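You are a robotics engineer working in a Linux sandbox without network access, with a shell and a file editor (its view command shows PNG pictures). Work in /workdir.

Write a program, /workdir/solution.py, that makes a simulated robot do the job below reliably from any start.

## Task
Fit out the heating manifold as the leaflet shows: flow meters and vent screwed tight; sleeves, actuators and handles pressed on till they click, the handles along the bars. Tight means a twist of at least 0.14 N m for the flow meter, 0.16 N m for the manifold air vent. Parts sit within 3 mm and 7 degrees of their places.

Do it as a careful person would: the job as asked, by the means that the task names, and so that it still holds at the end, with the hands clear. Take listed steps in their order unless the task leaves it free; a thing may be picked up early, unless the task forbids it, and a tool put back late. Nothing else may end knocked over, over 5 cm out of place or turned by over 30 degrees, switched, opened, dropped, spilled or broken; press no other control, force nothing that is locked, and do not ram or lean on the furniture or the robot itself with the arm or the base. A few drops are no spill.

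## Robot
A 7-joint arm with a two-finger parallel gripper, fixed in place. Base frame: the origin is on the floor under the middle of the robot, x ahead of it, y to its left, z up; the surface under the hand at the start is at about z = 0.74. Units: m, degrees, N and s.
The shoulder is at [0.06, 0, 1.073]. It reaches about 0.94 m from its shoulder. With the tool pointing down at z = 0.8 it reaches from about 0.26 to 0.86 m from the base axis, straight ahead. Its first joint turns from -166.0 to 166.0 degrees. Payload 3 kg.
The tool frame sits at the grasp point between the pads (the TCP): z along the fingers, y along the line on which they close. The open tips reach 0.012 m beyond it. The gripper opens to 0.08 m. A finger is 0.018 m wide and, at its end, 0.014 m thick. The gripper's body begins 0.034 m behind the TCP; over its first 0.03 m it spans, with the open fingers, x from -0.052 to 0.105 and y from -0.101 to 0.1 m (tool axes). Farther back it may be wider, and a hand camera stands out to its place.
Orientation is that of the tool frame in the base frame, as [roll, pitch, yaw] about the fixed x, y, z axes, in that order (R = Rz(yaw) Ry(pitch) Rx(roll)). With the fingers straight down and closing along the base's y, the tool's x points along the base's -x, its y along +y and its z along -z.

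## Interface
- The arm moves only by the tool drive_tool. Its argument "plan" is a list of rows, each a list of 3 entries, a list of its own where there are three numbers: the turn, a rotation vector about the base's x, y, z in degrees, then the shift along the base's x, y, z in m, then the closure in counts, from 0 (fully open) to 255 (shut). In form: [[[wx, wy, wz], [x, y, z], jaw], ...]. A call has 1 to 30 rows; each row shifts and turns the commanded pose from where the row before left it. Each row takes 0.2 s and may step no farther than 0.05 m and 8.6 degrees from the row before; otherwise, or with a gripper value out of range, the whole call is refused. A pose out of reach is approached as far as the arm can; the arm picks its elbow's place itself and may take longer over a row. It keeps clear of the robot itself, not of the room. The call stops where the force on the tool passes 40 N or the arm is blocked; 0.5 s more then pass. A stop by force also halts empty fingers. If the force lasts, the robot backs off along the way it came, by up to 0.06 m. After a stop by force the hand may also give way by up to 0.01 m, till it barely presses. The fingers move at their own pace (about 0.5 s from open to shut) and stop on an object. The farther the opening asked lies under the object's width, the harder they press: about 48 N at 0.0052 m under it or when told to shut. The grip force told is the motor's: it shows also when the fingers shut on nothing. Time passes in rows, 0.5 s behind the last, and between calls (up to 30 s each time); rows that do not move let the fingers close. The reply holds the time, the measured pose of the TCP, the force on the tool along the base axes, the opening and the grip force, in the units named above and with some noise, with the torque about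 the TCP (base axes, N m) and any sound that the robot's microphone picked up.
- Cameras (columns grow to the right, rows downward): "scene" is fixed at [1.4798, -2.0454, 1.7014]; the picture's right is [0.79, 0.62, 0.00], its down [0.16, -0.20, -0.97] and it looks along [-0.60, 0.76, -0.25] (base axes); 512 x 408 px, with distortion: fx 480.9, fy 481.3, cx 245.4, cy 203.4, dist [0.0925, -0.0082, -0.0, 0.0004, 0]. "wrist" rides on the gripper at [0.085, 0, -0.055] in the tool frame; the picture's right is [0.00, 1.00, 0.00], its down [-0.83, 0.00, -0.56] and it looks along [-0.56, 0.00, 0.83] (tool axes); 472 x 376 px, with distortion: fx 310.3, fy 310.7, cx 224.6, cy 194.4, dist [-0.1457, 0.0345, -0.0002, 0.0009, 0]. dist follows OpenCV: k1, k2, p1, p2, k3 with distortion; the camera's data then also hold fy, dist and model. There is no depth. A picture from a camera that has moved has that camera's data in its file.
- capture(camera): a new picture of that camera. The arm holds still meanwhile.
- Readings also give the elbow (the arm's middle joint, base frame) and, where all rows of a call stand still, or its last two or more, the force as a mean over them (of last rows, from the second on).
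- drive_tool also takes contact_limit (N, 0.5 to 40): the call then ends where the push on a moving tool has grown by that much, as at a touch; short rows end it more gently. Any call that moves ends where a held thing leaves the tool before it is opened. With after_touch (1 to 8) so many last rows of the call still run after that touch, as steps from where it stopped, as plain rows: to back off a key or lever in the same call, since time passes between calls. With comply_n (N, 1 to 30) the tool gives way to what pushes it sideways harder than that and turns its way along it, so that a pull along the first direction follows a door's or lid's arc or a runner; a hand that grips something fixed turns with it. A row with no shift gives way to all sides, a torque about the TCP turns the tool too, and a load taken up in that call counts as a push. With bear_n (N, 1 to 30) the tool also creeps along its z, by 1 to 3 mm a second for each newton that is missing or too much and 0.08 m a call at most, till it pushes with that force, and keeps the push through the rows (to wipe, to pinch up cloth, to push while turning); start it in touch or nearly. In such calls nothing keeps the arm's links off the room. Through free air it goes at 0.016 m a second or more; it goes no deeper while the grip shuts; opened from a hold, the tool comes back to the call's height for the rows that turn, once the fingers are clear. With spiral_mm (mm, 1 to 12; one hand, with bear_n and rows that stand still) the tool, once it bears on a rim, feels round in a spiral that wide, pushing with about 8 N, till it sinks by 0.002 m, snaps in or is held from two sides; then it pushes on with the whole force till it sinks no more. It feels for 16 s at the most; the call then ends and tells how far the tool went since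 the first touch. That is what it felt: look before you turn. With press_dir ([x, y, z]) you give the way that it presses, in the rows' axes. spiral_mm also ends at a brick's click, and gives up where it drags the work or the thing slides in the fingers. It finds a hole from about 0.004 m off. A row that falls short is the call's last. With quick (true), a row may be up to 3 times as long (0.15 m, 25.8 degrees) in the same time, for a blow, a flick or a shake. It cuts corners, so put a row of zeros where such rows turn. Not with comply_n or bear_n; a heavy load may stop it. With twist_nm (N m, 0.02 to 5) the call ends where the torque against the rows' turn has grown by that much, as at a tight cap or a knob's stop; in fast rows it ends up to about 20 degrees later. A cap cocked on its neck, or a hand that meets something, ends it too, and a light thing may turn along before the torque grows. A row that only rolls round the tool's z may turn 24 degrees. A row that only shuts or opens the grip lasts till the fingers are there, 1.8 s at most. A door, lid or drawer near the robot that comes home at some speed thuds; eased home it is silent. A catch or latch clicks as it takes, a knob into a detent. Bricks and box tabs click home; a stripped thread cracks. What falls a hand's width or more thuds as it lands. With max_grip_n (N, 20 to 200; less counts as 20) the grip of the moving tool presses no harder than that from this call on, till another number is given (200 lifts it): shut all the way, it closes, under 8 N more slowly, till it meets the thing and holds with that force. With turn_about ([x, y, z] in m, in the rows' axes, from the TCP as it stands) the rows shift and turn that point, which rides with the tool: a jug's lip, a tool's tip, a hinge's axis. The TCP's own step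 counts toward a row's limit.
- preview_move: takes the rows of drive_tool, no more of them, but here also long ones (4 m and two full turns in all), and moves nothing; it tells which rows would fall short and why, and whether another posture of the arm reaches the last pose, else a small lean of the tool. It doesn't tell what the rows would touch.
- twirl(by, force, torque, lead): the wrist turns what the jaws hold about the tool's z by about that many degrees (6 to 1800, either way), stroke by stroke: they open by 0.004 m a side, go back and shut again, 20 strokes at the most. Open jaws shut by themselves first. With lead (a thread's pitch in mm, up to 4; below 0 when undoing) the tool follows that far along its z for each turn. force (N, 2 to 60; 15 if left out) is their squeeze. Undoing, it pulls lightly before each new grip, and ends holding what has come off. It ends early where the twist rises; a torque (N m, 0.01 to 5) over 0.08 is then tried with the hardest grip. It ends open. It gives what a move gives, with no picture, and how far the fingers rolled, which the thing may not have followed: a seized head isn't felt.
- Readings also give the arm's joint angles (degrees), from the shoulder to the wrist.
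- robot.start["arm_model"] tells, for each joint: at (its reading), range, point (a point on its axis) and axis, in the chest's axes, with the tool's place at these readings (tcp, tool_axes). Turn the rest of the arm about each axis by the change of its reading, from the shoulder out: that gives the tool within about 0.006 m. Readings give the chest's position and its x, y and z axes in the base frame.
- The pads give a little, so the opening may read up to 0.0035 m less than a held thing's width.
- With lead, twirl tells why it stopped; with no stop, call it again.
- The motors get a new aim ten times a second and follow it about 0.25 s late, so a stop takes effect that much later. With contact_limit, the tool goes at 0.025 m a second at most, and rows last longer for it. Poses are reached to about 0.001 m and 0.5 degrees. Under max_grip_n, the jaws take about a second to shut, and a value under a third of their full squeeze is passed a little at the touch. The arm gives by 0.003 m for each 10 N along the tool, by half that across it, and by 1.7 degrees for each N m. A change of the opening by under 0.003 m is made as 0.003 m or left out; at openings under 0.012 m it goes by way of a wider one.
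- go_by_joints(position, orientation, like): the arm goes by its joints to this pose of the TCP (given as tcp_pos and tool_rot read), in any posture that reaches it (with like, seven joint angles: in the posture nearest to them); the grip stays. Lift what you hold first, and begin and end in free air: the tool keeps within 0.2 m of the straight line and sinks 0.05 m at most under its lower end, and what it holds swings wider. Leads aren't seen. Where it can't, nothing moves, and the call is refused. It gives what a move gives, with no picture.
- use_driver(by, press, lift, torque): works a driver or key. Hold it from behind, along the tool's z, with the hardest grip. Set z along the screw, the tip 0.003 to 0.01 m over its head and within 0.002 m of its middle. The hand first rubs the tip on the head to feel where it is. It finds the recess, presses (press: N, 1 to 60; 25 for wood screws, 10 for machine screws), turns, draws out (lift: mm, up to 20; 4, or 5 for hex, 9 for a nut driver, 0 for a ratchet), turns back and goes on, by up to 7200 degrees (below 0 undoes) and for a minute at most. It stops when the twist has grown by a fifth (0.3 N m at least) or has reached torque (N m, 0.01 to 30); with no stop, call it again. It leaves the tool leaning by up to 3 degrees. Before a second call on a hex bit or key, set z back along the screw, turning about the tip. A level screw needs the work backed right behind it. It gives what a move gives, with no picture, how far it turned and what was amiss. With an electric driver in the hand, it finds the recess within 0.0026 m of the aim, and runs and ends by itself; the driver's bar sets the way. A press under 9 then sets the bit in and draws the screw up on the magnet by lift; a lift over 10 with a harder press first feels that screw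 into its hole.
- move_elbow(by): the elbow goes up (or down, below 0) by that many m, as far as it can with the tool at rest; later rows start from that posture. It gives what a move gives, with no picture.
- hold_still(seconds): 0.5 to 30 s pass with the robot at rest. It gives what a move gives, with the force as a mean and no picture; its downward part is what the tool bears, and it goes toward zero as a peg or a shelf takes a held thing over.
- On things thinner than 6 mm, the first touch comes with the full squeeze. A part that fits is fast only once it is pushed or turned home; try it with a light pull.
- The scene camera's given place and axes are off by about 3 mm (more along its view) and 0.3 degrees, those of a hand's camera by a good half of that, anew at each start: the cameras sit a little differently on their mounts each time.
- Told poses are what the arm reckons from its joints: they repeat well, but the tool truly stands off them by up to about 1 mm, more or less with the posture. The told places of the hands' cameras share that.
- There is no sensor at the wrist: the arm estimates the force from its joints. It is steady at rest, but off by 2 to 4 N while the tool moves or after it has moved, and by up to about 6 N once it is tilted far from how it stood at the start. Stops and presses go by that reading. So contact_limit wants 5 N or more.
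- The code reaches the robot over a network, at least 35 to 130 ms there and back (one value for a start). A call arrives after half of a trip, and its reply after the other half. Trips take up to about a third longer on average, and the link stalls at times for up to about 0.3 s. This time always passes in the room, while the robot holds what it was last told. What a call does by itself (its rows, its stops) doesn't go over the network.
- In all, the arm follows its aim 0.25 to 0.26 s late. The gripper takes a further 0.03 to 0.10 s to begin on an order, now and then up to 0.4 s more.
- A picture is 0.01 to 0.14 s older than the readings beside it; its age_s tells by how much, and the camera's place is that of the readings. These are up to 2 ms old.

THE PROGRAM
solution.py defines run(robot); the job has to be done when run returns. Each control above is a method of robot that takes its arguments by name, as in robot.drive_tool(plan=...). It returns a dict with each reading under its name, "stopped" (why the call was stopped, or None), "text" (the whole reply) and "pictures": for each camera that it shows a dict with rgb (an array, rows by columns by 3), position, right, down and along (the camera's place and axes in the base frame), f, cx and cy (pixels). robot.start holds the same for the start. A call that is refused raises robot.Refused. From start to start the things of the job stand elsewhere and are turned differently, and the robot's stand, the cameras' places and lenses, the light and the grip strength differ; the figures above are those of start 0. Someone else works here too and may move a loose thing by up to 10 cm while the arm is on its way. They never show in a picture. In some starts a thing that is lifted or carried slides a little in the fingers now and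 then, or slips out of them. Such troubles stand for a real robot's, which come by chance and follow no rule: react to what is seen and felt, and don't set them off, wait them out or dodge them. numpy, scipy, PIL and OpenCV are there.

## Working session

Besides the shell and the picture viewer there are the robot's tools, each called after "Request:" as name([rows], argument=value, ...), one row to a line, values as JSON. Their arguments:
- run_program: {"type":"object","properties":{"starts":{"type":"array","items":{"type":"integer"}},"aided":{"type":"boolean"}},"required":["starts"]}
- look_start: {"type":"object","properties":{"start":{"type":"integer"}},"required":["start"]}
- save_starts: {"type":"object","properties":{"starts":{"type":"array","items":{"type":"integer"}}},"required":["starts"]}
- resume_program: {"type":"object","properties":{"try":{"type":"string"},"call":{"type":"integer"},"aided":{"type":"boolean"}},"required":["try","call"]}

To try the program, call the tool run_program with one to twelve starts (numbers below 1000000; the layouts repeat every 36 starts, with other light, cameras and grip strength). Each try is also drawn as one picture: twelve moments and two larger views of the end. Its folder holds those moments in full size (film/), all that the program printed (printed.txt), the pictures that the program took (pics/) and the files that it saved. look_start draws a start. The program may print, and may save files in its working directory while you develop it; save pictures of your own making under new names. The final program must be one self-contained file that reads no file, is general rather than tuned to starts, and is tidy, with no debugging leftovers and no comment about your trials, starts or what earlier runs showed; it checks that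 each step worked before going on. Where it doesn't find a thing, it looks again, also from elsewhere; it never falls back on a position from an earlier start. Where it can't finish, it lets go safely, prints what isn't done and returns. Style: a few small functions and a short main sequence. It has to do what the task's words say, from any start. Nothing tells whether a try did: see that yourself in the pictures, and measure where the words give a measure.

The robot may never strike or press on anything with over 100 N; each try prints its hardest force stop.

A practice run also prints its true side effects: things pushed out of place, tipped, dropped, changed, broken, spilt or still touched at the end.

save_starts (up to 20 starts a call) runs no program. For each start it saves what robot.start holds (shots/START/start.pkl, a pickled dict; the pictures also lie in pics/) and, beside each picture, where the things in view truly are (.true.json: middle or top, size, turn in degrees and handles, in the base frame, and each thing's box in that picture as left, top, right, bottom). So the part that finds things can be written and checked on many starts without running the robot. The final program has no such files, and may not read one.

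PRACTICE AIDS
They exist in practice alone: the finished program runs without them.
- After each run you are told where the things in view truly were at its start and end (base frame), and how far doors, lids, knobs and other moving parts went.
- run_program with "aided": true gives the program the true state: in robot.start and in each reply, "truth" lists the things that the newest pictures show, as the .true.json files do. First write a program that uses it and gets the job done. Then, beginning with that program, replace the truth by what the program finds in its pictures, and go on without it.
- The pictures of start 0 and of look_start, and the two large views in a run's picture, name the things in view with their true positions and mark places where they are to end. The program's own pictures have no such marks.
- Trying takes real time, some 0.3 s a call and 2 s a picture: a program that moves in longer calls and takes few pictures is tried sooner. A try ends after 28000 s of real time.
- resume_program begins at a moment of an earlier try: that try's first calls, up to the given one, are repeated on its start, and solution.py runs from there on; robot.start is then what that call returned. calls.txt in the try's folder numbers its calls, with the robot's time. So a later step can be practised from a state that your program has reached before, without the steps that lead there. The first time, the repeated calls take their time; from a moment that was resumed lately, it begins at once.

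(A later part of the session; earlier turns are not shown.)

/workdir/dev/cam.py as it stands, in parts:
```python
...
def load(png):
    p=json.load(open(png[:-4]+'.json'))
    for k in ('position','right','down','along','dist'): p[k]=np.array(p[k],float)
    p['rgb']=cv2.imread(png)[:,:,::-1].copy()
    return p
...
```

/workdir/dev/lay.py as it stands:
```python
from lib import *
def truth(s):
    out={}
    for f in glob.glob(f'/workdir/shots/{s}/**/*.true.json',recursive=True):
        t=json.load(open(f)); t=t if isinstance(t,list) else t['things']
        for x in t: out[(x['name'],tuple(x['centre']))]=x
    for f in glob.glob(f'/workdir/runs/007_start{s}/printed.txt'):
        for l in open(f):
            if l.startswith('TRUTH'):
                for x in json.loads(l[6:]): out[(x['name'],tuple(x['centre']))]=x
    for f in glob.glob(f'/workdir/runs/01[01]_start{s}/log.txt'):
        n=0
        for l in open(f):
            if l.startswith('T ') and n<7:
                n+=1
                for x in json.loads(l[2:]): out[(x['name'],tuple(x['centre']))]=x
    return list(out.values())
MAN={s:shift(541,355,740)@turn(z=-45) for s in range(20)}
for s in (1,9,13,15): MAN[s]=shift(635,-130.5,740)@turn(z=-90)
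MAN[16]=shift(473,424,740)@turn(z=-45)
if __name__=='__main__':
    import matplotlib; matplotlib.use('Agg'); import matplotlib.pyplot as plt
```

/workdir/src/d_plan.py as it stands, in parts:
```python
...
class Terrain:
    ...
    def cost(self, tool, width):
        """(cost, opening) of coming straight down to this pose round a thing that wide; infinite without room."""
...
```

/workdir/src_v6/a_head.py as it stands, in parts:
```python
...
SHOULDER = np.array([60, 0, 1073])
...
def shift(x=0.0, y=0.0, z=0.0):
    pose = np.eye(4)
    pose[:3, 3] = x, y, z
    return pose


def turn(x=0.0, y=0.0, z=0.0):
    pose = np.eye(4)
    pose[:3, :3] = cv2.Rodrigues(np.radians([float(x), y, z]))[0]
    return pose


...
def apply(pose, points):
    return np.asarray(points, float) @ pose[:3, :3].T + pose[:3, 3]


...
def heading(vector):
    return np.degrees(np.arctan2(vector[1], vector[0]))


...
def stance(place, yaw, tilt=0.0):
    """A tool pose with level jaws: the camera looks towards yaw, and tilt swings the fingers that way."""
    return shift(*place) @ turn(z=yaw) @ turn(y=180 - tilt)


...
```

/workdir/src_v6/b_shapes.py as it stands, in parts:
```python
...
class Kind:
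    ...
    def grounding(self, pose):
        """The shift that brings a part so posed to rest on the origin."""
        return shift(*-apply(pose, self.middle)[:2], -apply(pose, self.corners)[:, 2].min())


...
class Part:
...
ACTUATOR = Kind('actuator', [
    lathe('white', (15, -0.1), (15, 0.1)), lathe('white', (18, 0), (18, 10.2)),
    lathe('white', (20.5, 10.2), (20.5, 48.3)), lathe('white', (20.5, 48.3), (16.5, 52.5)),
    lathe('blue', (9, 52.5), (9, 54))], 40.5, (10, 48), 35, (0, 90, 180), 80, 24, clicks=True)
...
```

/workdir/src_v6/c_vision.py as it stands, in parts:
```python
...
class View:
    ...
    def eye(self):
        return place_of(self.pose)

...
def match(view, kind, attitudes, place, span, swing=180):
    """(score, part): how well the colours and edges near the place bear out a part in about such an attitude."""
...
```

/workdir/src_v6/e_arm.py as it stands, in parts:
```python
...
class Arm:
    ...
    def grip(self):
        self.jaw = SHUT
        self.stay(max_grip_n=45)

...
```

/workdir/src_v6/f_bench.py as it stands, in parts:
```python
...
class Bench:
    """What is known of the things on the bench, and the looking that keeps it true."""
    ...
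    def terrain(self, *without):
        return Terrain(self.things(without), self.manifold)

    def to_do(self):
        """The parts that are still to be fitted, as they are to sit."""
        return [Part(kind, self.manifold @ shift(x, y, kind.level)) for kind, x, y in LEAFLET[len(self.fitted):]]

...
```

```bash
cd /workdir/dev; cat > slips.py <<'E'
from lay import *
import re
for d in sorted(glob.glob('/workdir/runs/0[12]*')):
    try: L=open(d+'/log.txt').read().split('\n')
    except: continue
    s=int(d.split('start')[1])%36; M=MAN[s]; grip=None; name=''
    P=lambda l: np.array(eval(re.search(r' p=(\[.*?\])',l).group(1)))
    for i,l in enumerate(L):
        if l.startswith('# plan'): name=re.match(r'# plan ([a-z ]+)',l).group(1).strip()
        if 'max_grip_n' in l: grip=P(l)
        if 'left the tool' in l and l[0]!='#' and ' p=' in l and grip is not None:
            p=P(l); end=None
            for l2 in L[i:]:
                if l2.startswith('# identify '+name):
                    m=re.search(r'<(\S+) (\S+) (\S+) y\S+ l(\S+)>',l2); sc=max(map(float,re.findall(r':(-?[\d.]+)',l2)))
                    if sc>1.35 and (float(m.group(4))>20 or np.hypot(float(m.group(1))-p[0],float(m.group(2))-p[1])<60): end=np.array([float(m.group(k)) for k in (1,2,3)]),m.group(4); break
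                if 'max_grip_n' in l2 and l2 is not l: break
            f=lambda p: apply(inv(M),p)[:2].round().astype(int).tolist()
            print(d[-12:],name,'from',f(grip),'slip',f(p),'up %.0f'%(p[2]-grip[2]),'moved %.0f'%norm((p-grip)[:2]),'end',end and (f(end[0]),end[1],round(norm((end[0]-p)[:2]))), re.findall('heard: [a-z, ]*',l))
E
python3 slips.py
```

```text
/011_start11 actuator from [1, -179] slip [0, -179] up 116 moved 1 end None []
/011_start11 red handle from [208, -186] slip [148, -166] up 216 moved 63 end None ['heard: thud ']
/012_start47 actuator from [235, 75] slip [235, 74] up 180 moved 0 end None []
/014_start16 actuator from [267, 174] slip [267, 174] up 195 moved 0 end ([163, 302], '90', 165) ['heard: thud ']
s/014_start4 red handle from [95, -114] slip [95, -115] up 212 moved 1 end None ['heard: thud ']
/015_start11 air vent from [-306, 55] slip [-246, 40] up 96 moved 62 end ([-233, 40], '88', 13) []
/015_start11 air vent from [-228, 36] slip [-229, 36] up 88 moved 0 end ([-258, 29], '88', 30) []
/016_start16 actuator from [-153, -185] slip [-129, -124] up 104 moved 65 end ([-95, -42], '90', 89) []
s/016_start4 valve insert from [-308, -160] slip [-145, -65] up 110 moved 189 end ([-165, -119], '0.0', 57) ['heard: thud ']
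s/016_start4 valve insert from [-165, -128] slip [-161, -130] up 86 moved 4 end ([-185, -110], '90', 32) []
/017_start14 actuator from [-152, -182] slip [-139, -168] up 89 moved 19 end ([-146, -174], '0.0', 9) []
/021_start14 flow meter from [-340, 26] slip [-297, 18] up 84 moved 43 end ([-281, -8], '0.0', 31) []
/021_start14 actuator from [364, 105] slip [167, 80] up 100 moved 198 end ([188, 80], '90', 20) []
/021_start43 valve insert from [-375, -75] slip [-182, -9] up 98 moved 204 end ([-264, -21], '90', 83) ['heard: thud ']
/021_start43 actuator from [211, 113] slip [183, 107] up 93 moved 28 end ([221, 121], '90', 41) []
/021_start83 valve insert from [-404, -61] slip [-273, -101] up 58 moved 137 end ([-270, -76], '90', 25) []
/021_start83 valve insert from [77, -197] slip [-159, -183] up 52 moved 237 end ([-248, -174], '90', 90) []
```

```bash
cd /workdir/dev; cat > far.py <<'E'
from tplan import *
j=Bench(None); j.manifold=shift(541.3,357.2,740)@turn(z=-45.1); j.fitted=j.to_do()[:12]
a=turn(z=-27)@turn(x=90)
p=Part(ACTUATOR,shift(754,612,740)@ACTUATOR.grounding(a)@a); j.loose=[p]; t=j.terrain(p)
away=turn(z=heading(p.middle-SHOULDER))
for z in (20,27,34,40,45):
    tip=apply(p.pose,(0,0,z))+(0,0,20.5); ok=[]
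    for swing,tilt in product((50,40,30,20,10),range(-65,-29,5)):
        st=[shift(*tip)@away@stance(d,180-swing,tilt)@shift(9,47,-12) for d in ((0,0,0),(-48,0,-5))]
        if all(t.cost(s,80)[0]<np.inf for s in st): ok.append((swing,tilt))
    print(z,round(norm((tip-SHOULDER)[:2])),ok)
E
python3 far.py; sed -n 285,300p ../runs/024_start20/calls.txt | tr '\n' ';'
```

```text
20 932 []
27 925 []
34 919 []
40 913 []
45 909 []
285 853.1 s drive_tool;286 854.9 s drive_tool;287 855.7 s drive_tool;288 856.5 s drive_tool;289 857.4 s drive_tool;290 872.0 s drive_tool;291 873.6 s go_by_joints;292 875.0 s drive_tool;293 875.0 s capture;294 883.1 s drive_tool;295 883.8 s drive_tool;296 884.6 s drive_tool;297 887.6 s drive_tool;298 889.0 s drive_tool;299 890.0 s drive_tool;300 892.6 s drive_tool;
```

Request:
run_program(starts=[24,25,26,27,28,29,30,31])

```text
start 24: the program ran to its end; ended at 1066 s after 417 calls; force stops 0; side effects: none; picture: runs/025_start24/film.png
truly, at the start (base frame, m): valve insert middle [0.288, 0.514, 0.761], turned -27.0 degrees; red thermometer middle [0.341, 0.699, 0.757], turned -61.0 degrees; blue thermometer middle [0.374, 0.639, 0.757], turned -61.0 degrees; valve actuator middle [0.777, 0.332, 0.767], turned -68.0 degrees; flow meter middle [0.282, 0.666, 0.777], turned -61.0 degrees; locking sleeve middle [0.52, 0.206, 0.755], turned -56.0 degrees; valve actuator middle [0.795, 0.238, 0.767], turned -79.0 degrees; flow meter middle [0.315, 0.606, 0.777], turned -61.0 degrees; locking sleeve middle [0.696, 0.214, 0.755], turned -10.0 degrees; valve actuator middle [0.917, 0.213, 0.767], turned -72.0 degrees; flow meter middle [0.347, 0.547, 0.777], turned -61.0 degrees; locking sleeve middle [0.73,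 0.033, 0.755], turned -55.0 degrees; manifold air vent middle [0.407, 0.58, 0.778], turned -61.0 degrees; red butterfly handle middle [0.586, 0.163, 0.751], turned -57.0 degrees; blue butterfly handle middle [0.71, 0.104, 0.751], turned -19.0 degrees; drilled parts board middle [0.315, 0.606, 0.749], turned -61.0 degrees
truly, at the end (base frame, m): red thermometer middle [0.425, 0.4, 0.831], turned -45.0 degrees; blue thermometer middle [0.498, 0.473, 0.831], turned -32.0 degrees; red butterfly handle middle [0.38, 0.444, 0.835], turned -45.0 degrees; blue butterfly handle middle [0.454, 0.518, 0.835], turned 134.0 degrees; drilled parts board middle [0.313, 0.607, 0.749], turned -62.0 degrees; manifold leaflet middle [0.474, 0.83, 0.873], turned -43.0 degrees
Looking again, as stopped in row 4: the held thing left the tool; the commanded pose is now the measured one.
The blue handle has shifted between the pads.
The manifold is fitted out.

start 25: the program ran to its end; ended at 1068 s after 392 calls; force stops 0; side effects: none; picture: runs/025_start25/film.png
truly, at the start (base frame, m): valve insert middle [0.145, 0.559, 0.761], turned -54.0 degrees; valve insert middle [0.184, 0.504, 0.761], turned -37.0 degrees; valve insert middle [0.224, 0.448, 0.761], turned -20.0 degrees; red thermometer middle [0.255, 0.638, 0.757], turned -54.0 degrees; blue thermometer middle [0.295, 0.583, 0.757], turned -54.0 degrees; valve actuator middle [0.773, 0.41, 0.767], turned -29.0 degrees; flow meter middle [0.2, 0.599, 0.777], turned -54.0 degrees; locking sleeve middle [0.708, 0.358, 0.755], turned -55.0 degrees; valve actuator middle [0.72, 0.283, 0.767], turned -61.0 degrees; flow meter middle [0.24, 0.543, 0.777], turned -54.0 degrees; locking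 sleeve middle [0.659, 0.237, 0.755], turned -26.0 degrees; valve actuator middle [0.843, 0.317, 0.767], turned -52.0 degrees; flow meter middle [0.279, 0.488, 0.777], turned -54.0 degrees; locking sleeve middle [0.788, 0.229, 0.755], turned -79.0 degrees; manifold air vent middle [0.335, 0.528, 0.778], turned -54.0 degrees; red butterfly handle middle [0.618, 0.163, 0.751], turned -54.0 degrees
truly, at the end (base frame, m): red thermometer middle [0.425, 0.4, 0.831], turned -42.0 degrees; blue thermometer middle [0.499, 0.473, 0.831], turned -30.0 degrees; valve actuator middle [0.539, 0.433, 0.848], turned -98.0 degrees; locking sleeve middle [0.465, 0.359, 0.835], turned 64.0 degrees; valve actuator middle [0.617, 0.355, 0.848], turned 60.0 degrees; locking sleeve middle [0.504, 0.32, 0.835], turned -24.0 degrees; valve actuator middle [0.578, 0.394, 0.848], turned 24.0 degrees; locking sleeve middle [0.543, 0.281, 0.835], turned -7.0 degrees; manifold air vent middle [0.584, 0.24, 0.853], turned -16.0 degrees; red butterfly handle middle [0.38, 0.444, 0.835], turned -45.0 degrees; blue butterfly handle middle [0.454, 0.518, 0.835], turned -45.0 degrees; drilled parts board middle [0.24, 0.543, 0.749], turned -54.0 degrees; manifold leaflet middle [0.446, 0.745, 0.873], turned -37.0 degrees
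Looking again, as the actuator is not where it was seen.
The manifold is fitted out.

start 26: the program ran to its end; ended at 1093 s after 458 calls; force stops 0; side effects: hm lock1 on the floor; picture: runs/025_start26/film.png
truly, at the start (base frame, m): valve insert middle [0.036, 0.673, 0.761], turned -27.0 degrees; valve insert middle [0.097, 0.642, 0.761], turned -10.0 degrees; valve insert middle [0.158, 0.612, 0.761], turned 7.0 degrees; red thermometer middle [0.097, 0.795, 0.757], turned -27.0 degrees; blue thermometer middle [0.158, 0.764, 0.757], turned -27.0 degrees; valve actuator middle [0.628, 0.588, 0.767], turned -34.0 degrees; flow meter middle [0.066, 0.734, 0.777], turned -27.0 degrees; locking sleeve middle [0.64, 0.477, 0.755], turned -27.0 degrees; valve actuator middle [0.586, 0.532, 0.767], turned -15.0 degrees; flow meter middle [0.127, 0.703, 0.777], turned -27.0 degrees; locking sleeve middle [0.624, 0.363, 0.755], turned -45.0 degrees; valve actuator middle [0.748, 0.445, 0.767], turned -47.0 degrees; flow meter middle [0.188, 0.673, 0.777], turned -27.0 degrees; locking sleeve middle [0.504, 0.345, 0.755], turned -32.0 degrees; manifold air vent middle [0.218, 0.734, 0.778], turned -27.0 degrees; red butterfly handle middle [0.366, 0.393, 0.751], turned 1.0 degrees
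truly, at the end (base frame, m): red thermometer middle [0.097, 0.795, 0.757], turned -26.0 degrees; blue thermometer middle [0.158, 0.764, 0.757], turned -27.0 degrees; valve actuator middle [0.628, 0.588, 0.767], turned -34.0 degrees; locking sleeve middle [0.402, 0.494, 0.835], turned 29.0 degrees; valve actuator middle [0.586, 0.532, 0.767], turned -15.0 degrees; valve actuator middle [0.748, 0.445, 0.767], turned -47.0 degrees; flow meter middle [0.324, 0.571, 0.851], turned -47.0 degrees; locking sleeve middle [0.363, 0.532, 0.835], turned 14.0 degrees; manifold air vent middle [0.443, 0.453, 0.853], turned -13.0 degrees; red butterfly handle middle [0.366, 0.393, 0.751], turned 1.0 degrees; blue butterfly handle middle [0.469, 0.308, 0.751], turned -49.0 degrees; drilled parts board middle [0.127, 0.703, 0.749], turned -26.0 degrees; manifold leaflet middle [0.361, 1.0, 0.873], turned -36.0 degrees
Looking again, as stopped in row 11: the held thing left the tool; the commanded pose is now the measured one.
Stopped, as no sleeve is to be found.
Not fitted: sleeve, actuator, actuator, actuator, blue thermometer, red thermometer, blue handle, red handle

start 27: the program ran to its end; ended at 1471 s after 520 calls; force stops 0; side effects: none; picture: runs/025_start27/film.png
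truly, at the start (base frame, m): red thermometer middle [0.222, 0.642, 0.757], turned -60.0 degrees; blue thermometer middle [0.256, 0.583, 0.757], turned -60.0 degrees; valve actuator middle [0.76, 0.317, 0.767], turned -63.0 degrees; flow meter middle [0.163, 0.609, 0.777], turned -60.0 degrees; locking sleeve middle [0.701, 0.374, 0.755], turned -40.0 degrees; valve actuator middle [0.843, 0.308, 0.767], turned -39.0 degrees; flow meter middle [0.197, 0.55, 0.777], turned -60.0 degrees; locking sleeve middle [0.676, 0.205, 0.755], turned -14.0 degrees; valve actuator middle [0.869, 0.196, 0.767], turned -34.0 degrees; flow meter middle [0.231, 0.491, 0.777], turned -60.0 degrees; locking sleeve middle [0.743, 0.18, 0.755], turned -22.0 degrees; manifold air vent middle [0.29, 0.524, 0.778], turned -60.0 degrees; red butterfly handle middle [0.565, 0.163, 0.751], turned 2.0 degrees; blue butterfly handle middle [0.596, 0.081, 0.751], turned -76.0 degrees
truly, at the end (base frame, m): red thermometer middle [0.425, 0.4, 0.831], turned -49.0 degrees; blue thermometer middle [0.499, 0.473, 0.831], turned -45.0 degrees; valve actuator middle [0.578, 0.394, 0.848], turned 11.0 degrees; locking sleeve middle [0.465, 0.359, 0.835], turned -137.0 degrees; valve actuator middle [0.617, 0.355, 0.848], turned -56.0 degrees; locking sleeve middle [0.504, 0.32, 0.835], turned 10.0 degrees; valve actuator middle [0.539, 0.433, 0.848], turned 22.0 degrees; locking sleeve middle [0.543, 0.282, 0.835], turned 58.0 degrees; manifold air vent middle [0.584, 0.241, 0.853], turned -29.0 degrees; red butterfly handle middle [0.38, 0.444, 0.835], turned 135.0 degrees; blue butterfly handle middle [0.454, 0.518, 0.835], turned -45.0 degrees; drilled parts board middle [0.197, 0.55, 0.749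], turned -60.0 degrees; manifold leaflet middle [0.442, 0.771, 0.873], turned -24.0 degrees
The valve insert has shifted between the pads.
Looking again, as stopped in row 14: the held thing left the tool; the commanded pose is now the measured one.
Looking again, as stopped in row 4: the held thing left the tool; the commanded pose is now the measured one.
Looking again, as stopped in row 9: the held thing left the tool; the commanded pose is now the measured one.
The manifold is fitted out.

start 28: the program ran to its end; ended at 921 s after 370 calls; force stops 0; side effects: none; picture: runs/025_start28/film.png
truly, at the start (base frame, m): valve insert middle [0.55, 0.395, 0.761], turned -79.0 degrees; valve insert middle [0.563, 0.328, 0.761], turned -62.0 degrees; valve insert middle [0.575, 0.261, 0.761], turned -45.0 degrees; red thermometer middle [0.684, 0.42, 0.757], turned -79.0 degrees; blue thermometer middle [0.696, 0.353, 0.757], turned -79.0 degrees; valve actuator middle [0.703, -0.174, 0.767], turned -108.0 degrees; flow meter middle [0.617, 0.407, 0.777], turned -79.0 degrees; locking sleeve middle [0.581, -0.157, 0.755], turned -103.0 degrees; valve actuator middle [0.735, -0.265, 0.767], turned -106.0 degrees; flow meter middle [0.63, 0.34, 0.777], turned -79.0 degrees; locking sleeve middle [0.563, -0.243, 0.755], turned -92.0 degrees; valve actuator middle [0.655, -0.277, 0.767], turned -120.0 degrees; flow meter middle [0.642, 0.274, 0.777], turned -79.0 degrees; locking sleeve middle [0.593, -0.342, 0.755], turned -72.0 degrees; manifold air vent middle [0.709, 0.286, 0.778], turned -79.0 degrees; red butterfly handle middle [0.5, -0.186, 0.751], turned -71.0 degrees
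truly, at the end (base frame, m): red thermometer middle [0.533, 0.132, 0.831], turned -76.0 degrees; blue thermometer middle [0.637, 0.131, 0.831], turned -61.0 degrees; valve actuator middle [0.637, 0.075, 0.848], turned -30.0 degrees; locking sleeve middle [0.533, 0.075, 0.835], turned 70.0 degrees; valve actuator middle [0.637, 0.02, 0.848], turned -32.0 degrees; locking sleeve middle [0.533, 0.02, 0.835], turned -23.0 degrees; valve actuator middle [0.637, -0.035, 0.848], turned -44.0 degrees; locking sleeve middle [0.533, -0.035, 0.835], turned 8.0 degrees; manifold air vent middle [0.533, -0.093, 0.853], turned -58.0 degrees; red butterfly handle middle [0.533, 0.195, 0.835], turned -90.0 degrees; blue butterfly handle middle [0.637, 0.195, 0.835], turned -90.0 degrees; drilled parts board middle [0.63, 0.34, 0.749], turned -79.0 degrees; manifold leaflet middle [0.906, 0.304, 0.873], turned -83.0 degrees
The manifold is fitted out.

start 29: the program ran to its end; ended at 2284 s after 997 calls; force stops 0; side effects: none; picture: runs/025_start29/film.png
truly, at the start (base frame, m): valve insert middle [0.185, 0.511, 0.761], turned -7.0 degrees; valve insert middle [0.253, 0.503, 0.761], turned 10.0 degrees; valve insert middle [0.32, 0.495, 0.761], turned 27.0 degrees; red thermometer middle [0.201, 0.646, 0.757], turned -7.0 degrees; blue thermometer middle [0.269, 0.638, 0.757], turned -7.0 degrees; valve actuator middle [0.649, 0.263, 0.767], turned -41.0 degrees; flow meter middle [0.193, 0.578, 0.777], turned -7.0 degrees; locking sleeve middle [0.694, 0.213, 0.755], turned -53.0 degrees; valve actuator middle [0.758, 0.324, 0.767], turned -46.0 degrees; flow meter middle [0.261, 0.57, 0.777], turned -7.0 degrees; locking sleeve middle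 [0.692, 0.082, 0.755], turned -81.0 degrees; valve actuator middle [0.867, 0.286, 0.767], turned -7.0 degrees; flow meter middle [0.328, 0.562, 0.777], turned -7.0 degrees; locking sleeve middle [0.752, 0.108, 0.755], turned -67.0 degrees; manifold air vent middle [0.336, 0.63, 0.778], turned -7.0 degrees; red butterfly handle middle [0.63, 0.128, 0.751], turned 0.0 degrees
truly, at the end (base frame, m): valve insert middle [0.445, 0.491, 0.75], turned -128.0 degrees; red thermometer middle [0.201, 0.646, 0.757], turned -7.0 degrees; blue thermometer middle [0.269, 0.638, 0.757], turned -7.0 degrees; valve actuator middle [0.649, 0.263, 0.767], turned -41.0 degrees; flow meter middle [0.193, 0.578, 0.777], turned -7.0 degrees; locking sleeve middle [0.694, 0.213, 0.755], turned -53.0 degrees; valve actuator middle [0.758, 0.324, 0.767], turned -46.0 degrees; flow meter middle [0.261, 0.57, 0.777], turned -7.0 degrees; locking sleeve middle [0.692, 0.082, 0.755], turned -81.0 degrees; valve actuator middle [0.358, 0.279, 0.767], turned -66.0 degrees; flow meter middle [0.41, 0.226, 0.771], turned 24.0 degrees; locking sleeve middle [0.752, 0.108, 0.755], turned -67.0 degrees; manifold air vent middle [0.336, 0.63, 0.778], turned -7.0 degrees; red butterfly handle middle [0.63, 0.128, 0.751], turned 0.0 degrees; blue butterfly handle middle [0.806, 0.169, 0.751], turned -32.0 degrees; manifold leaflet middle [0.538, 0.762, 0.873], turned -27.0 degrees
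Looking again, as stopped in row 13: the held thing left the tool; the commanded pose is now the measured one.
The valve insert has shifted between the pads.
Looking again, as there is no room to take the valve insert.
Looking again, as there is no room to take the valve insert.
Looking again, as there is no room to take the valve insert.
Looking again, as there is no room to take the valve insert.
Looking again, as there is no room to take the valve insert.
Stopped, as no valve insert is to be found.
Not fitted: valve insert, flow meter, flow meter, flow meter, air vent, sleeve, sleeve, sleeve, actuator, actuator, actuator, blue thermometer, red thermometer, blue handle, red handle

start 30: the program ran to its end; ended at 977 s after 392 calls; force stops 0; side effects: none; picture: runs/025_start30/film.png
truly, at the start (base frame, m): valve actuator middle [0.73, 0.319, 0.767], turned -20.0 degrees; locking sleeve middle [0.686, 0.267, 0.755], turned -59.0 degrees; valve actuator middle [0.823, 0.269, 0.767], turned -45.0 degrees; locking sleeve middle [0.737, 0.192, 0.755], turned -41.0 degrees; valve actuator middle [0.843, 0.156, 0.767], turned -45.0 degrees; locking sleeve middle [0.818, 0.076, 0.755], turned -56.0 degrees; manifold air vent middle [0.35, 0.583, 0.778], turned -81.0 degrees; red butterfly handle middle [0.622, 0.164, 0.751], turned -15.0 degrees; blue butterfly handle middle [0.711, 0.077, 0.751], turned -62.0 degrees
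truly, at the end (base frame, m): red thermometer middle [0.425, 0.4, 0.831], turned -61.0 degrees; blue thermometer middle [0.499, 0.473, 0.831], turned -60.0 degrees; valve actuator middle [0.617, 0.355, 0.848], turned 70.0 degrees; locking sleeve middle [0.465, 0.359, 0.835], turned 105.0 degrees; valve actuator middle [0.539, 0.433, 0.848], turned -104.0 degrees; locking sleeve middle [0.504, 0.32, 0.835], turned 25.0 degrees; valve actuator middle [0.578, 0.394, 0.848], turned 31.0 degrees; locking sleeve middle [0.543, 0.281, 0.835], turned 32.0 degrees; manifold air vent middle [0.584, 0.24, 0.853], turned -55.0 degrees; red butterfly handle middle [0.38, 0.444, 0.835], turned 135.0 degrees; blue butterfly handle middle [0.454, 0.518, 0.835], turned -45.0 degrees; drilled parts board middle [0.273, 0.64, 0.749], turned -81.0 degrees; manifold leaflet middle [0.524, 0.795, 0.873], turned -35.0 degrees
The manifold is fitted out.

start 31: the program ran to its end; ended at 1001 s after 390 calls; force stops 0; side effects: none; picture: runs/025_start31/film.png
truly, at the start (base frame, m): blue thermometer middle [0.296, 0.566, 0.757], turned -36.0 degrees; valve actuator middle [0.769, 0.277, 0.767], turned -33.0 degrees; flow meter middle [0.201, 0.552, 0.777], turned -36.0 degrees; locking sleeve middle [0.647, 0.151, 0.755], turned -33.0 degrees; valve actuator middle [0.662, 0.265, 0.767], turned -41.0 degrees; flow meter middle [0.256, 0.512, 0.777], turned -36.0 degrees; locking sleeve middle [0.726, 0.12, 0.755], turned -15.0 degrees; valve actuator middle [0.863, 0.197, 0.767], turned -30.0 degrees; locking sleeve middle [0.757, 0.064, 0.755], turned -55.0 degrees; manifold air vent middle [0.351, 0.526, 0.778], turned -36.0 degrees; red butterfly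 handle middle [0.601, 0.099, 0.751], turned -40.0 degrees; blue butterfly handle middle [0.778, 0.188, 0.751], turned -41.0 degrees
truly, at the end (base frame, m): red thermometer middle [0.425, 0.399, 0.831], turned -20.0 degrees; blue thermometer middle [0.499, 0.473, 0.831], turned -14.0 degrees; valve actuator middle [0.617, 0.355, 0.848], turned 56.0 degrees; locking sleeve middle [0.543, 0.281, 0.835], turned 22.0 degrees; valve actuator middle [0.578, 0.394, 0.848], turned 45.0 degrees; locking sleeve middle [0.504, 0.32, 0.835], turned 64.0 degrees; valve actuator middle [0.539, 0.433, 0.848], turned -90.0 degrees; locking sleeve middle [0.465, 0.359, 0.835], turned 34.0 degrees; manifold air vent middle [0.584, 0.24, 0.853], turned -9.0 degrees; red butterfly handle middle [0.38, 0.444, 0.835], turned -45.0 degrees; blue butterfly handle middle [0.454, 0.518, 0.835], turned -45.0 degrees; drilled parts board middle [0.256, 0.512, 0.749], turned -36.0 degrees; manifold leaflet middle [0.548, 0.678, 0.873], turned -29.0 degrees
Looking again, as the sleeve is not where it was seen.
The manifold is fitted out.
```

```bash
cd /workdir; for s in 26 29; do awk '{print $4}' runs/025_start$s/calls.txt | tr '\n' ' ' | sed 's/drive_tool/d/g; s/capture/C/g; s/go_by_joints/j/g; s/twirl/T/g; s/ //g' | cut -c1-330 | fold -w 100; echo; done; cd dev; python3 - <<'E'
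from lib import *
ims=[cv2.imread(f'/workdir/runs/025_start{s}/film.png')[600:] for s in (26,29)]
cv2.imwrite('/tmp/a.png',np.vstack(ims))
E
```

```text
ddCdjdCddCdjdCddCddCdjdCddCddCddCddCddCddCddddddddCddddddCdjdCdddddCdddddCdjdCddddddCdddddddCdjdCddd
dddCdddddddTdddTdddjdCdddddddCdddddddTTddddCdjdddddddddCdddddddddTTdddjdCdddddCdddddddddddTTddddCddd
dddCddddddddddddddddCddddddCddddddddddddddddddCddddddddjdCdjdCddCddCddCddCdjdCdjdCddCddCddCddCddCddC
ddCdjdCddCddCddCddCddCddCddjdC

ddCdjdCddCddCdjdCddCddCddCddCdjdCdddddddCdddddddjdCdddddddCdddddddCddCddddddddddddCdjdCddCddCddCdddd
dddCdCddddddddCddCdddddCddddddddddddCddCddCddCddCddCddCddCddCddCddCddCddCddCddCddCddCddCddCddCddCddC
ddCddCddCddCddCdjdCddCdjdCddCdjdCdjdCddCddCddCddCddCddCdjdCddCdjdCddCddCddCddCddCddCddCddCddCddCddCd
dCddCddCddddCddCddCddCddCddCdj
```

View /tmp/a.png

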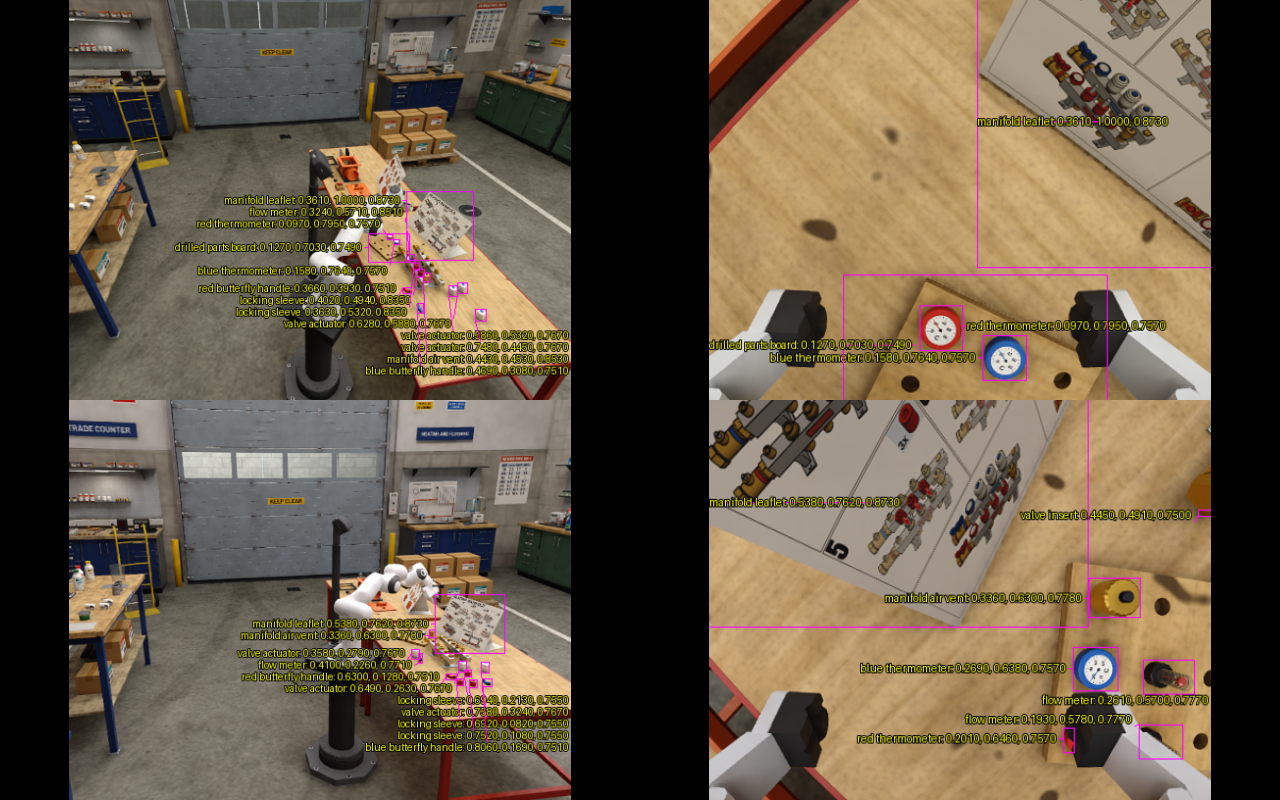

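```bash
cd /workdir; sed -n 246,257p runs/025_start26/calls.txt | awk '{printf "%s:%s%s ",$1,$2,substr($4,1,1)}'; echo; sed -n 52,90p runs/025_start29/calls.txt | awk '{printf "%s:%s%s ",$1,$2,substr($4,1,1)}'; echo; sed -n 292,307p runs/024_start20/calls.txt | awk '{printf "%s:%s%s ",$1,$2,substr($4,1,1)}'; echo; cd dev; python3 - <<'E'
from lib import *
for run,M,rng in (('025_start26',shift(400,569,740)@turn(z=-45),None),('025_start29',shift(541,357,740)@turn(z=-45),None),('024_start20',shift(541,357,740)@turn(z=-45),None)):
    calls=[l.split() for l in open(f'/workdir/runs/{run}/calls.txt')]
    caps=[int(c[0]) for c in calls if c[3]=='capture']
    fs=sorted(glob.glob(f'/workdir/runs/{run}/pics/*wrist.json'))[1:]
    lo,hi={'025_start26':(220,260),'025_start29':(38,135),'024_start20':(270,308)}[run]
    for n,f in zip(caps,fs):
        if lo<=n<=hi:
            j=json.load(open(f)); c=np.eye(4); c[:3]=np.transpose([j['right'],j['down'],j['along'],np.array(j['position'])*1000])
            R=np.array([[0,1,0],[-.827,0,-.562],[-.562,0,.827]]).T; t=np.eye(4); t[:3,:3]=R; t[:3,3]=85,0,-55
            tool=inv(M)@c@inv(t); print(run[-2:],n,tool[:3,3].round(),end='; ')
    print()
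E
```

```text
246:725.1d 247:725.2c 248:727.3d 249:730.1d 250:731.5d 251:732.5d 252:735.3d 253:736.3d 254:737.2d 255:740.4d 256:742.4g 257:743.4d 
52:150.9d 53:151.8d 54:152.6d 55:155.7d 56:156.9d 57:158.4d 58:163.9d 59:164.1c 60:166.7d 61:167.6d 62:168.4d 63:170.4d 64:171.9d 65:172.7d 66:173.8d 67:173.9c 68:178.9d 69:180.1d 70:180.2c 71:182.9d 72:183.7d 73:184.6d 74:185.4d 75:188.5d 76:189.6d 77:191.0d 78:194.3d 79:195.4d 80:197.0d 81:199.2d 82:200.2d 83:200.3c 84:204.1d 85:205.4g 86:206.2d 87:206.4c 88:222.6d 89:223.5d 90:223.6c 
292:875.0d 293:875.0c 294:883.1d 295:883.8d 296:884.6d 297:887.6d 298:889.0d 299:890.0d 300:892.6d 301:893.5d 302:894.7d 303:897.2d 304:898.5g 305:899.3d 306:899.4c 307:902.5d 
26 221 [232. -84.  97.]; 26 228 [ -2. -52. 187.]; 26 247 [303.  14.  99.]; 26 258 [-61. -52. 182.]; 
29 41 [ -76. -186.   74.]; 29 51 [-362. -144.   97.]; 29 59 [ 54.  52. 162.]; 29 67 [ 54.  52. 174.]; 29 70 [-307. -101.   98.]; 29 83 [ 122. -182.  236.]; 29 87 [122. -61. 237.]; 29 90 [121.  58. 236.]; 29 93 [ -6.  51. 181.]; 29 96 [110. 150. 237.]; 29 104 [-328. -183.  236.]; 29 106 [-328.  -63.  236.]; 29 115 [-340.   28.  237.]; 29 118 [-328.  122.  236.]; 29 124 [ 273. -183.  237.]; 
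20 275 [ -1.  52. 180.]; 20 293 [ 69. 214. 101.]; 20 306 [-59.  52. 193.]; 
```

```bash
cd /workdir; cat > solution.py <<'E'
def run(robot):
    s = robot.start
    print(s['tcp_pos'], s['tool_rot'], s['stopped'], s.get('heard'))
E
```

```text
(no output)
```

Request:
resume_program(try="025_start26", call=252)

```text
start 26: the program ran to its end; ended at 735 s after 0 calls; force stops 0; side effects: hm lock1 on the floor; picture: runs/026_start26/film.png
truly, at the start (base frame, m): valve insert middle [0.036, 0.673, 0.761], turned -27.0 degrees; valve insert middle [0.097, 0.642, 0.761], turned -10.0 degrees; valve insert middle [0.158, 0.612, 0.761], turned 7.0 degrees; red thermometer middle [0.097, 0.795, 0.757], turned -27.0 degrees; blue thermometer middle [0.158, 0.764, 0.757], turned -27.0 degrees; valve actuator middle [0.628, 0.588, 0.767], turned -34.0 degrees; flow meter middle [0.066, 0.734, 0.777], turned -27.0 degrees; locking sleeve middle [0.64, 0.477, 0.755], turned -27.0 degrees; valve actuator middle [0.586, 0.532, 0.767], turned -15.0 degrees; flow meter middle [0.127, 0.703, 0.777], turned -27.0 degrees; locking sleeve middle [0.624, 0.363, 0.755], turned -45.0 degrees; valve actuator middle [0.748, 0.445, 0.767], turned -47.0 degrees; flow meter middle [0.188, 0.673, 0.777], turned -27.0 degrees; locking sleeve middle [0.504, 0.345, 0.755], turned -32.0 degrees; manifold air vent middle [0.218, 0.734, 0.778], turned -27.0 degrees; red butterfly handle middle [0.366, 0.393, 0.751], turned 1.0 degrees
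truly, at the end (base frame, m): valve insert middle [0.436, 0.606, 0.835], turned -104.0 degrees; valve insert middle [0.398, 0.645, 0.835], turned 75.0 degrees; red thermometer middle [0.097, 0.795, 0.757], turned -26.0 degrees; blue thermometer middle [0.158, 0.764, 0.757], turned -27.0 degrees; valve actuator middle [0.628, 0.588, 0.767], turned -34.0 degrees; flow meter middle [0.363, 0.532, 0.851], turned -31.0 degrees; locking sleeve middle [0.402, 0.494, 0.835], turned 29.0 degrees; valve actuator middle [0.586, 0.532, 0.767], turned -15.0 degrees; flow meter middle [0.402, 0.494, 0.851], turned -8.0 degrees; locking sleeve middle [0.563, 0.265, 0.758], turned -137.0 degrees; valve actuator middle [0.748, 0.445, 0.767], turned -47.0 degrees; flow meter middle [0.324, 0.571, 0.851], turned -47.0 degrees; locking sleeve middle [0.363, 0.532, 0.835], turned 14.0 degrees; manifold air vent middle [0.443, 0.453, 0.853], turned -13.0 degrees; red butterfly handle middle [0.366, 0.393, 0.751], turned 1.0 degrees; blue butterfly handle middle [0.469, 0.308, 0.751], turned -49.0 degrees
[0.4955, 0.4529, 0.9383] [-179.7, -0.4, -82.4] stopped in row 11: the held thing left the tool; the commanded pose is now the measured one thud
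```

Request:
resume_program(try="025_start29", call=78)

```text
start 29: the program ran to its end; ended at 194 s after 0 calls; force stops 0; side effects: none; picture: runs/027_start29/film.png
truly, at the start (base frame, m): valve insert middle [0.185, 0.511, 0.761], turned -7.0 degrees; valve insert middle [0.253, 0.503, 0.761], turned 10.0 degrees; valve insert middle [0.32, 0.495, 0.761], turned 27.0 degrees; red thermometer middle [0.201, 0.646, 0.757], turned -7.0 degrees; blue thermometer middle [0.269, 0.638, 0.757], turned -7.0 degrees; valve actuator middle [0.649, 0.263, 0.767], turned -41.0 degrees; flow meter middle [0.193, 0.578, 0.777], turned -7.0 degrees; locking sleeve middle [0.694, 0.213, 0.755], turned -53.0 degrees; valve actuator middle [0.758, 0.324, 0.767], turned -46.0 degrees; flow meter middle [0.261, 0.57, 0.777], turned -7.0 degrees; locking sleeve middle [0.692, 0.082, 0.755], turned -81.0 degrees; valve actuator middle [0.867, 0.286, 0.767], turned -7.0 degrees; flow meter middle [0.328, 0.562, 0.777], turned -7.0 degrees; locking sleeve middle [0.752, 0.108, 0.755], turned -67.0 degrees; manifold air vent middle [0.336, 0.63, 0.778], turned -7.0 degrees; red butterfly handle middle [0.63, 0.128, 0.751], turned 0.0 degrees
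truly, at the end (base frame, m): valve insert middle [0.444, 0.49, 0.752], turned -107.0 degrees; red thermometer middle [0.201, 0.646, 0.757], turned -7.0 degrees; blue thermometer middle [0.269, 0.638, 0.757], turned -7.0 degrees; valve actuator middle [0.649, 0.263, 0.767], turned -41.0 degrees; flow meter middle [0.193, 0.578, 0.777], turned -7.0 degrees; locking sleeve middle [0.694, 0.213, 0.755], turned -53.0 degrees; valve actuator middle [0.758, 0.324, 0.767], turned -46.0 degrees; flow meter middle [0.261, 0.57, 0.777], turned -7.0 degrees; locking sleeve middle [0.692, 0.082, 0.755], turned -81.0 degrees; valve actuator middle [0.358, 0.279, 0.767], turned -66.0 degrees; flow meter middle [0.328, 0.562, 0.777], turned -7.0 degrees; locking sleeve middle [0.752, 0.108, 0.755], turned -67.0 degrees; manifold air vent middle [0.336, 0.63, 0.778], turned -7.0 degrees; red butterfly handle middle [0.63, 0.128, 0.751], turned 0.0 degrees; blue butterfly handle middle [0.806, 0.169, 0.751], turned -32.0 degrees; drilled parts board middle [0.261, 0.57, 0.749], turned -7.0 degrees
[0.4877, 0.4239, 0.8839] [179.8, 0.4, -71.2] stopped in row 13: the held thing left the tool; the commanded pose is now the measured one thud
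```

Request:
resume_program(try="024_start20", call=300)

```text
start 20: the program ran to its end; ended at 893 s after 0 calls; force stops 0; side effects: none; picture: runs/028_start20/film.png
truly, at the start (base frame, m): valve insert middle [0.205, 0.589, 0.761], turned -38.0 degrees; valve insert middle [0.258, 0.547, 0.761], turned -21.0 degrees; valve insert middle [0.311, 0.505, 0.761], turned -4.0 degrees; red thermometer middle [0.289, 0.696, 0.757], turned -38.0 degrees; blue thermometer middle [0.342, 0.653, 0.757], turned -38.0 degrees; valve actuator middle [0.74, 0.459, 0.767], turned -26.0 degrees; flow meter middle [0.247, 0.642, 0.777], turned -38.0 degrees; locking sleeve middle [0.53, 0.187, 0.755], turned -46.0 degrees; valve actuator middle [0.736, 0.287, 0.767], turned -68.0 degrees; flow meter middle [0.3, 0.6, 0.777], turned -38.0 degrees; locking sleeve middle [0.647, 0.248, 0.755], turned -48.0 degrees; valve actuator middle [0.908, 0.173, 0.767], turned -29.0 degrees; flow meter middle [0.353, 0.558, 0.777], turned -38.0 degrees; locking sleeve middle [0.652, 0.077, 0.755], turned -20.0 degrees; manifold air vent middle [0.396, 0.611, 0.778], turned -38.0 degrees; red butterfly handle middle [0.594, 0.152, 0.751], turned -50.0 degrees
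truly, at the end (base frame, m): valve insert middle [0.539, 0.433, 0.835], turned 3.0 degrees; red thermometer middle [0.289, 0.696, 0.757], turned -38.0 degrees; blue thermometer middle [0.342, 0.653, 0.757], turned -38.0 degrees; valve actuator middle [0.754, 0.61, 0.761], turned -26.0 degrees; flow meter middle [0.543, 0.282, 0.851], turned -16.0 degrees; locking sleeve middle [0.504, 0.32, 0.835], turned 27.0 degrees; valve actuator middle [0.578, 0.394, 0.848], turned 26.0 degrees; flow meter middle [0.504, 0.32, 0.851], turned -16.0 degrees; locking sleeve middle [0.465, 0.359, 0.835], turned 127.0 degrees; valve actuator middle [0.617, 0.355, 0.848], turned -45.0 degrees; locking sleeve middle [0.543, 0.282, 0.835], turned 63.0 degrees; manifold air vent middle [0.584, 0.241, 0.853], turned -9.0 degrees; red butterfly handle middle [0.594, 0.152, 0.751], turned -50.0 degrees; blue butterfly handle middle [0.75, 0.041, 0.751], turned -62.0 degrees; manifold leaflet middle [0.546, 0.774, 0.873], turned -47.0 degrees; drilled parts board middle [0.3, 0.6, 0.749], turned -38.0 degrees
[0.6472, 0.4472, 0.9104] [-180.0, -9.9, -0.4] stopped in row 10: the held thing left the tool; the commanded pose is now the measured one thud
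```

```bash
cd /workdir; cp final_v1.py solution.py; cat dev/mc.py; cat dev/x_drop.py | head -30
```

```text
from tplan import *
rng=np.random.default_rng(int(sys.argv[1])); t0=time.time()
while time.time()-t0<float(sys.argv[2]):
    t1=time.time(); s=rng.choice([0,2,3,4,5,7,10,11,12,16,18]); j=world(s); n=rng.choice(eval(sys.argv[3]))
    if len(j.loose)!=17: continue
    for g in j.to_do()[:n]:
        j.loose.remove(max([p for p in j.loose if p.kind is g.kind],key=lambda p:norm(p.pose[:2,3]))); j.fitted.append(g)
    g=j.to_do()[0]; k=g.kind
    for p in j.loose: p.handy=True
    p=[p for p in j.loose if p.kind is k][0]; j.loose.remove(p); t=j.terrain()
    for _ in range(200):
        lean=rng.choice(k.leans[1:]); a=turn(z=rng.uniform(0,360))@turn(x=lean); u=rng.uniform(); xy=(p.pose*(1-u)+g.pose*u)[:2,3]+rng.normal(0,55,2)
        lv=j.level_at(np.r_[xy,740]); q=Part(k,shift(*xy,lv)@k.grounding(a)@a); m=apply(inv(j.manifold),q.middle)
        if t.under(shift(z=2)@q.pose,k.corners,2) and m[1]>-310 and not(abs(m[1])<52 and -213<m[0]<131): break
    j.loose=[x for x in j.loose if x.kind is not k]+[q]; out=[]
    try:
        while len(j.fitted)==n and len(out)<6: out.append(step(j))
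    except Mishap as e: out.append('!!')
    print('OK ' if len(j.fitted)>n else 'BAD',k.name[-6:],'l%d'%lean,'at %d,%d,%d r%d ax%d'%(m[0],m[1],lv-740,norm(q.middle[:2]-SHOULDER[:2]),heading((inv(j.manifold)@q.pose)[:,2])),' '.join(out),'%.0fs'%(time.time()-t1),flush=True)
def _travel(self, goal):
    level = max(CRUISE, min(self.pose[2, 3], goal[2, 3]))
    self.move(raised(self.pose, level), raised(goal, level))
    p = posture(raised(goal, level))
    if p and abs(self.reply['joint angles'][2]) > 12:
        try: self.call('go_by_joints', position=self.reply['tcp_pos'], orientation=self.reply['tool_rot'], like=p[0].tolist())
        except self.robot.Refused as e: note('refused', e)
    if norm(self.pose - goal) > 3: self.move(goal)
Arm.travel = _travel
def _run(robot):
    job = Job(robot); arm = job.arm
    job.measure_manifold(); job.survey()
    rng = np.random.default_rng(int(abs(job.mount[0]) * 1000))
    for k, kind in enumerate([INSERT, METER, VENT, DIALS['blue'], DIALS['red'], SLEEVE, SLEEVE, ACTUATOR, HANDLES['blue'], INSERT, HANDLES['red']]):
        try:
            part, _ = job.choose(kind, job.manifold @ shift(0, 0, 200))
            job.take(part, job.manifold @ shift(0, 0, 200))
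        except Mishap as e:
            note('skip', e); arm.spread(80); arm.move(raised(arm.pose, CRUISE)); continue
        arm.travel(stance(apply(job.manifold, (-150 + 75 * (k % 6), -190 - 40 * (k // 6), 110)), yaw_of(job.manifold) + 180 + rng.uniform(-60, 0), rng.uniform(-50, 0)))
        job.look(); job.let_go(); arm.spread(80); arm.move(raised(arm.pose, CRUISE))
    seen = {}
    for x, y in [(-150, -170), (0, -130), (200, -150), (0, 0)]:
        job.look_at((x, y, 0), 180, -34.2, 420)
        for t in _STATE['truth']:
            q = apply(inv(job.manifold), np.array(t['centre']) * 1000)
            if -300 < q[1] < -100 and q[0] < 300 and 0 < q[2] < 60 and 'board' not in t['name'] and (t['tilt'] > 5 or 'handle' not in t['name']): seen[t['name'], tuple(np.round(q / 15))] = q
    for q in seen.values():
        for yaw, tilt in ((rng.uniform(40, 180), -10), (rng.uniform(40, 180), -45)):
            tool = stance(apply(job.manifold, (q[0], q[1], 95)), yaw_of(job.manifold) + yaw, tilt)
```

```bash
cd /workdir/dev; cat lib.py | head -40; python3 - <<'E'
from lay import *
for s in (0,2,3): print([t for t in truth(s) if 'leaflet' in t['name']][:1])
E
python3 - <<'E'
from lib import *
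ims=[]
for r in ('024_start21','024_start22','025_start27','025_start26','025_start28','025_start31'):
    fs=sorted(glob.glob(f'/workdir/runs/{r}/pics/*wrist.png'))[1:]; ims.append(cv2.imread(fs[7]))
cv2.imwrite('/tmp/a.png',cv2.resize(np.vstack([np.hstack(ims[:3]),np.hstack(ims[3:])]),None,fx=.8,fy=.8,interpolation=cv2.INTER_AREA))
E
```

```text
import sys,glob,json,time
sys.path.insert(0,'/workdir/dev')
from cam import load,sheet
import cam
for f in sorted(glob.glob('/workdir/src/[a-y]_*.py')): exec(compile(open(f).read(),f,'exec'))
LOG=[]
def note(*a,**k): LOG.append(a)
np.set_printoptions(precision=2,suppress=True,linewidth=200)
inverse=inv
CAMT=np.eye(4); CAMT[:3]=np.transpose([[0,1,0],[-0.8271,0,-0.5621],[-0.5621,0,0.8271],[85,0,-55]])
def toolof(p):
    t=np.eye(4); t[:3]=np.transpose([p['right'],p['down'],p['along'],p['position']*1000]); return t@inv(CAMT)
def mkview(p,opening,mount,wood,things=[]): return View(p,np.array(mount,float),wood,[(fingers(round(opening)),toolof(p))]+list(things))
def draw(view,items,s=2):
    im=cv2.resize(view.lens['rgb'][:,:,::-1],None,fx=s,fy=s,interpolation=cv2.INTER_CUBIC)
    for solids,pose in items:
        try: pts,_=view.edges(solids,pose)
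        except Mishap: continue
        for u,v in (view.project(apply(pose,pts))+0.5)*s-0.5: cv2.circle(im,(int(round(u)),int(round(v))),0 if s<2 else 1,(0,255,0),-1)
    return im
def tile(ims,out='/tmp/a.png',cols=2):
    ims=list(ims)
    while len(ims)%cols: ims.append(ims[0]*0)
    cv2.imwrite(out,np.vstack([np.hstack(ims[i:i+cols]) for i in range(0,len(ims),cols)]))
def cmap(v):
    c=v.colours; im=c['red'][...,None]*[0,0,255]+c['blue'][...,None]*[255,60,0]+c['brass'][...,None]*[0,200,200]+c['white'][...,None]*[200,200,200]+c['black'][...,None]*[0,90,0]
    return np.uint8(np.clip(im,0,255))
def zoom(v,items,at,half=55,s=4):
    c=np.round(v.project([at])[0]).astype(int); c=np.clip(c,0,[471,375])
    im=draw(v,items,s); b=half*s; im=cv2.copyMakeBorder(im,b,b,b,b,cv2.BORDER_CONSTANT)
    return im[c[1]*s:c[1]*s+2*b,c[0]*s:c[0]*s+2*b].copy()
[{'name': 'manifold leaflet', 'centre': [0.525, 0.768, 0.873], 'size': [0.42, 0.193, 0.265], 'yaw': -28.0, 'tilt': 0, 'foot_top_z': [0.74, 1.005]}]
[{'name': 'manifold leaflet', 'centre': [0.482, 0.785, 0.873], 'size': [0.42, 0.193, 0.265], 'yaw': -39.0, 'tilt': 0, 'foot_top_z': [0.74, 1.005]}]
[{'name': 'manifold leaflet', 'centre': [0.528, 0.801, 0.873], 'size': [0.42, 0.193, 0.265], 'yaw': -37.0, 'tilt': 0, 'foot_top_z': [0.74, 1.005]}]
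```

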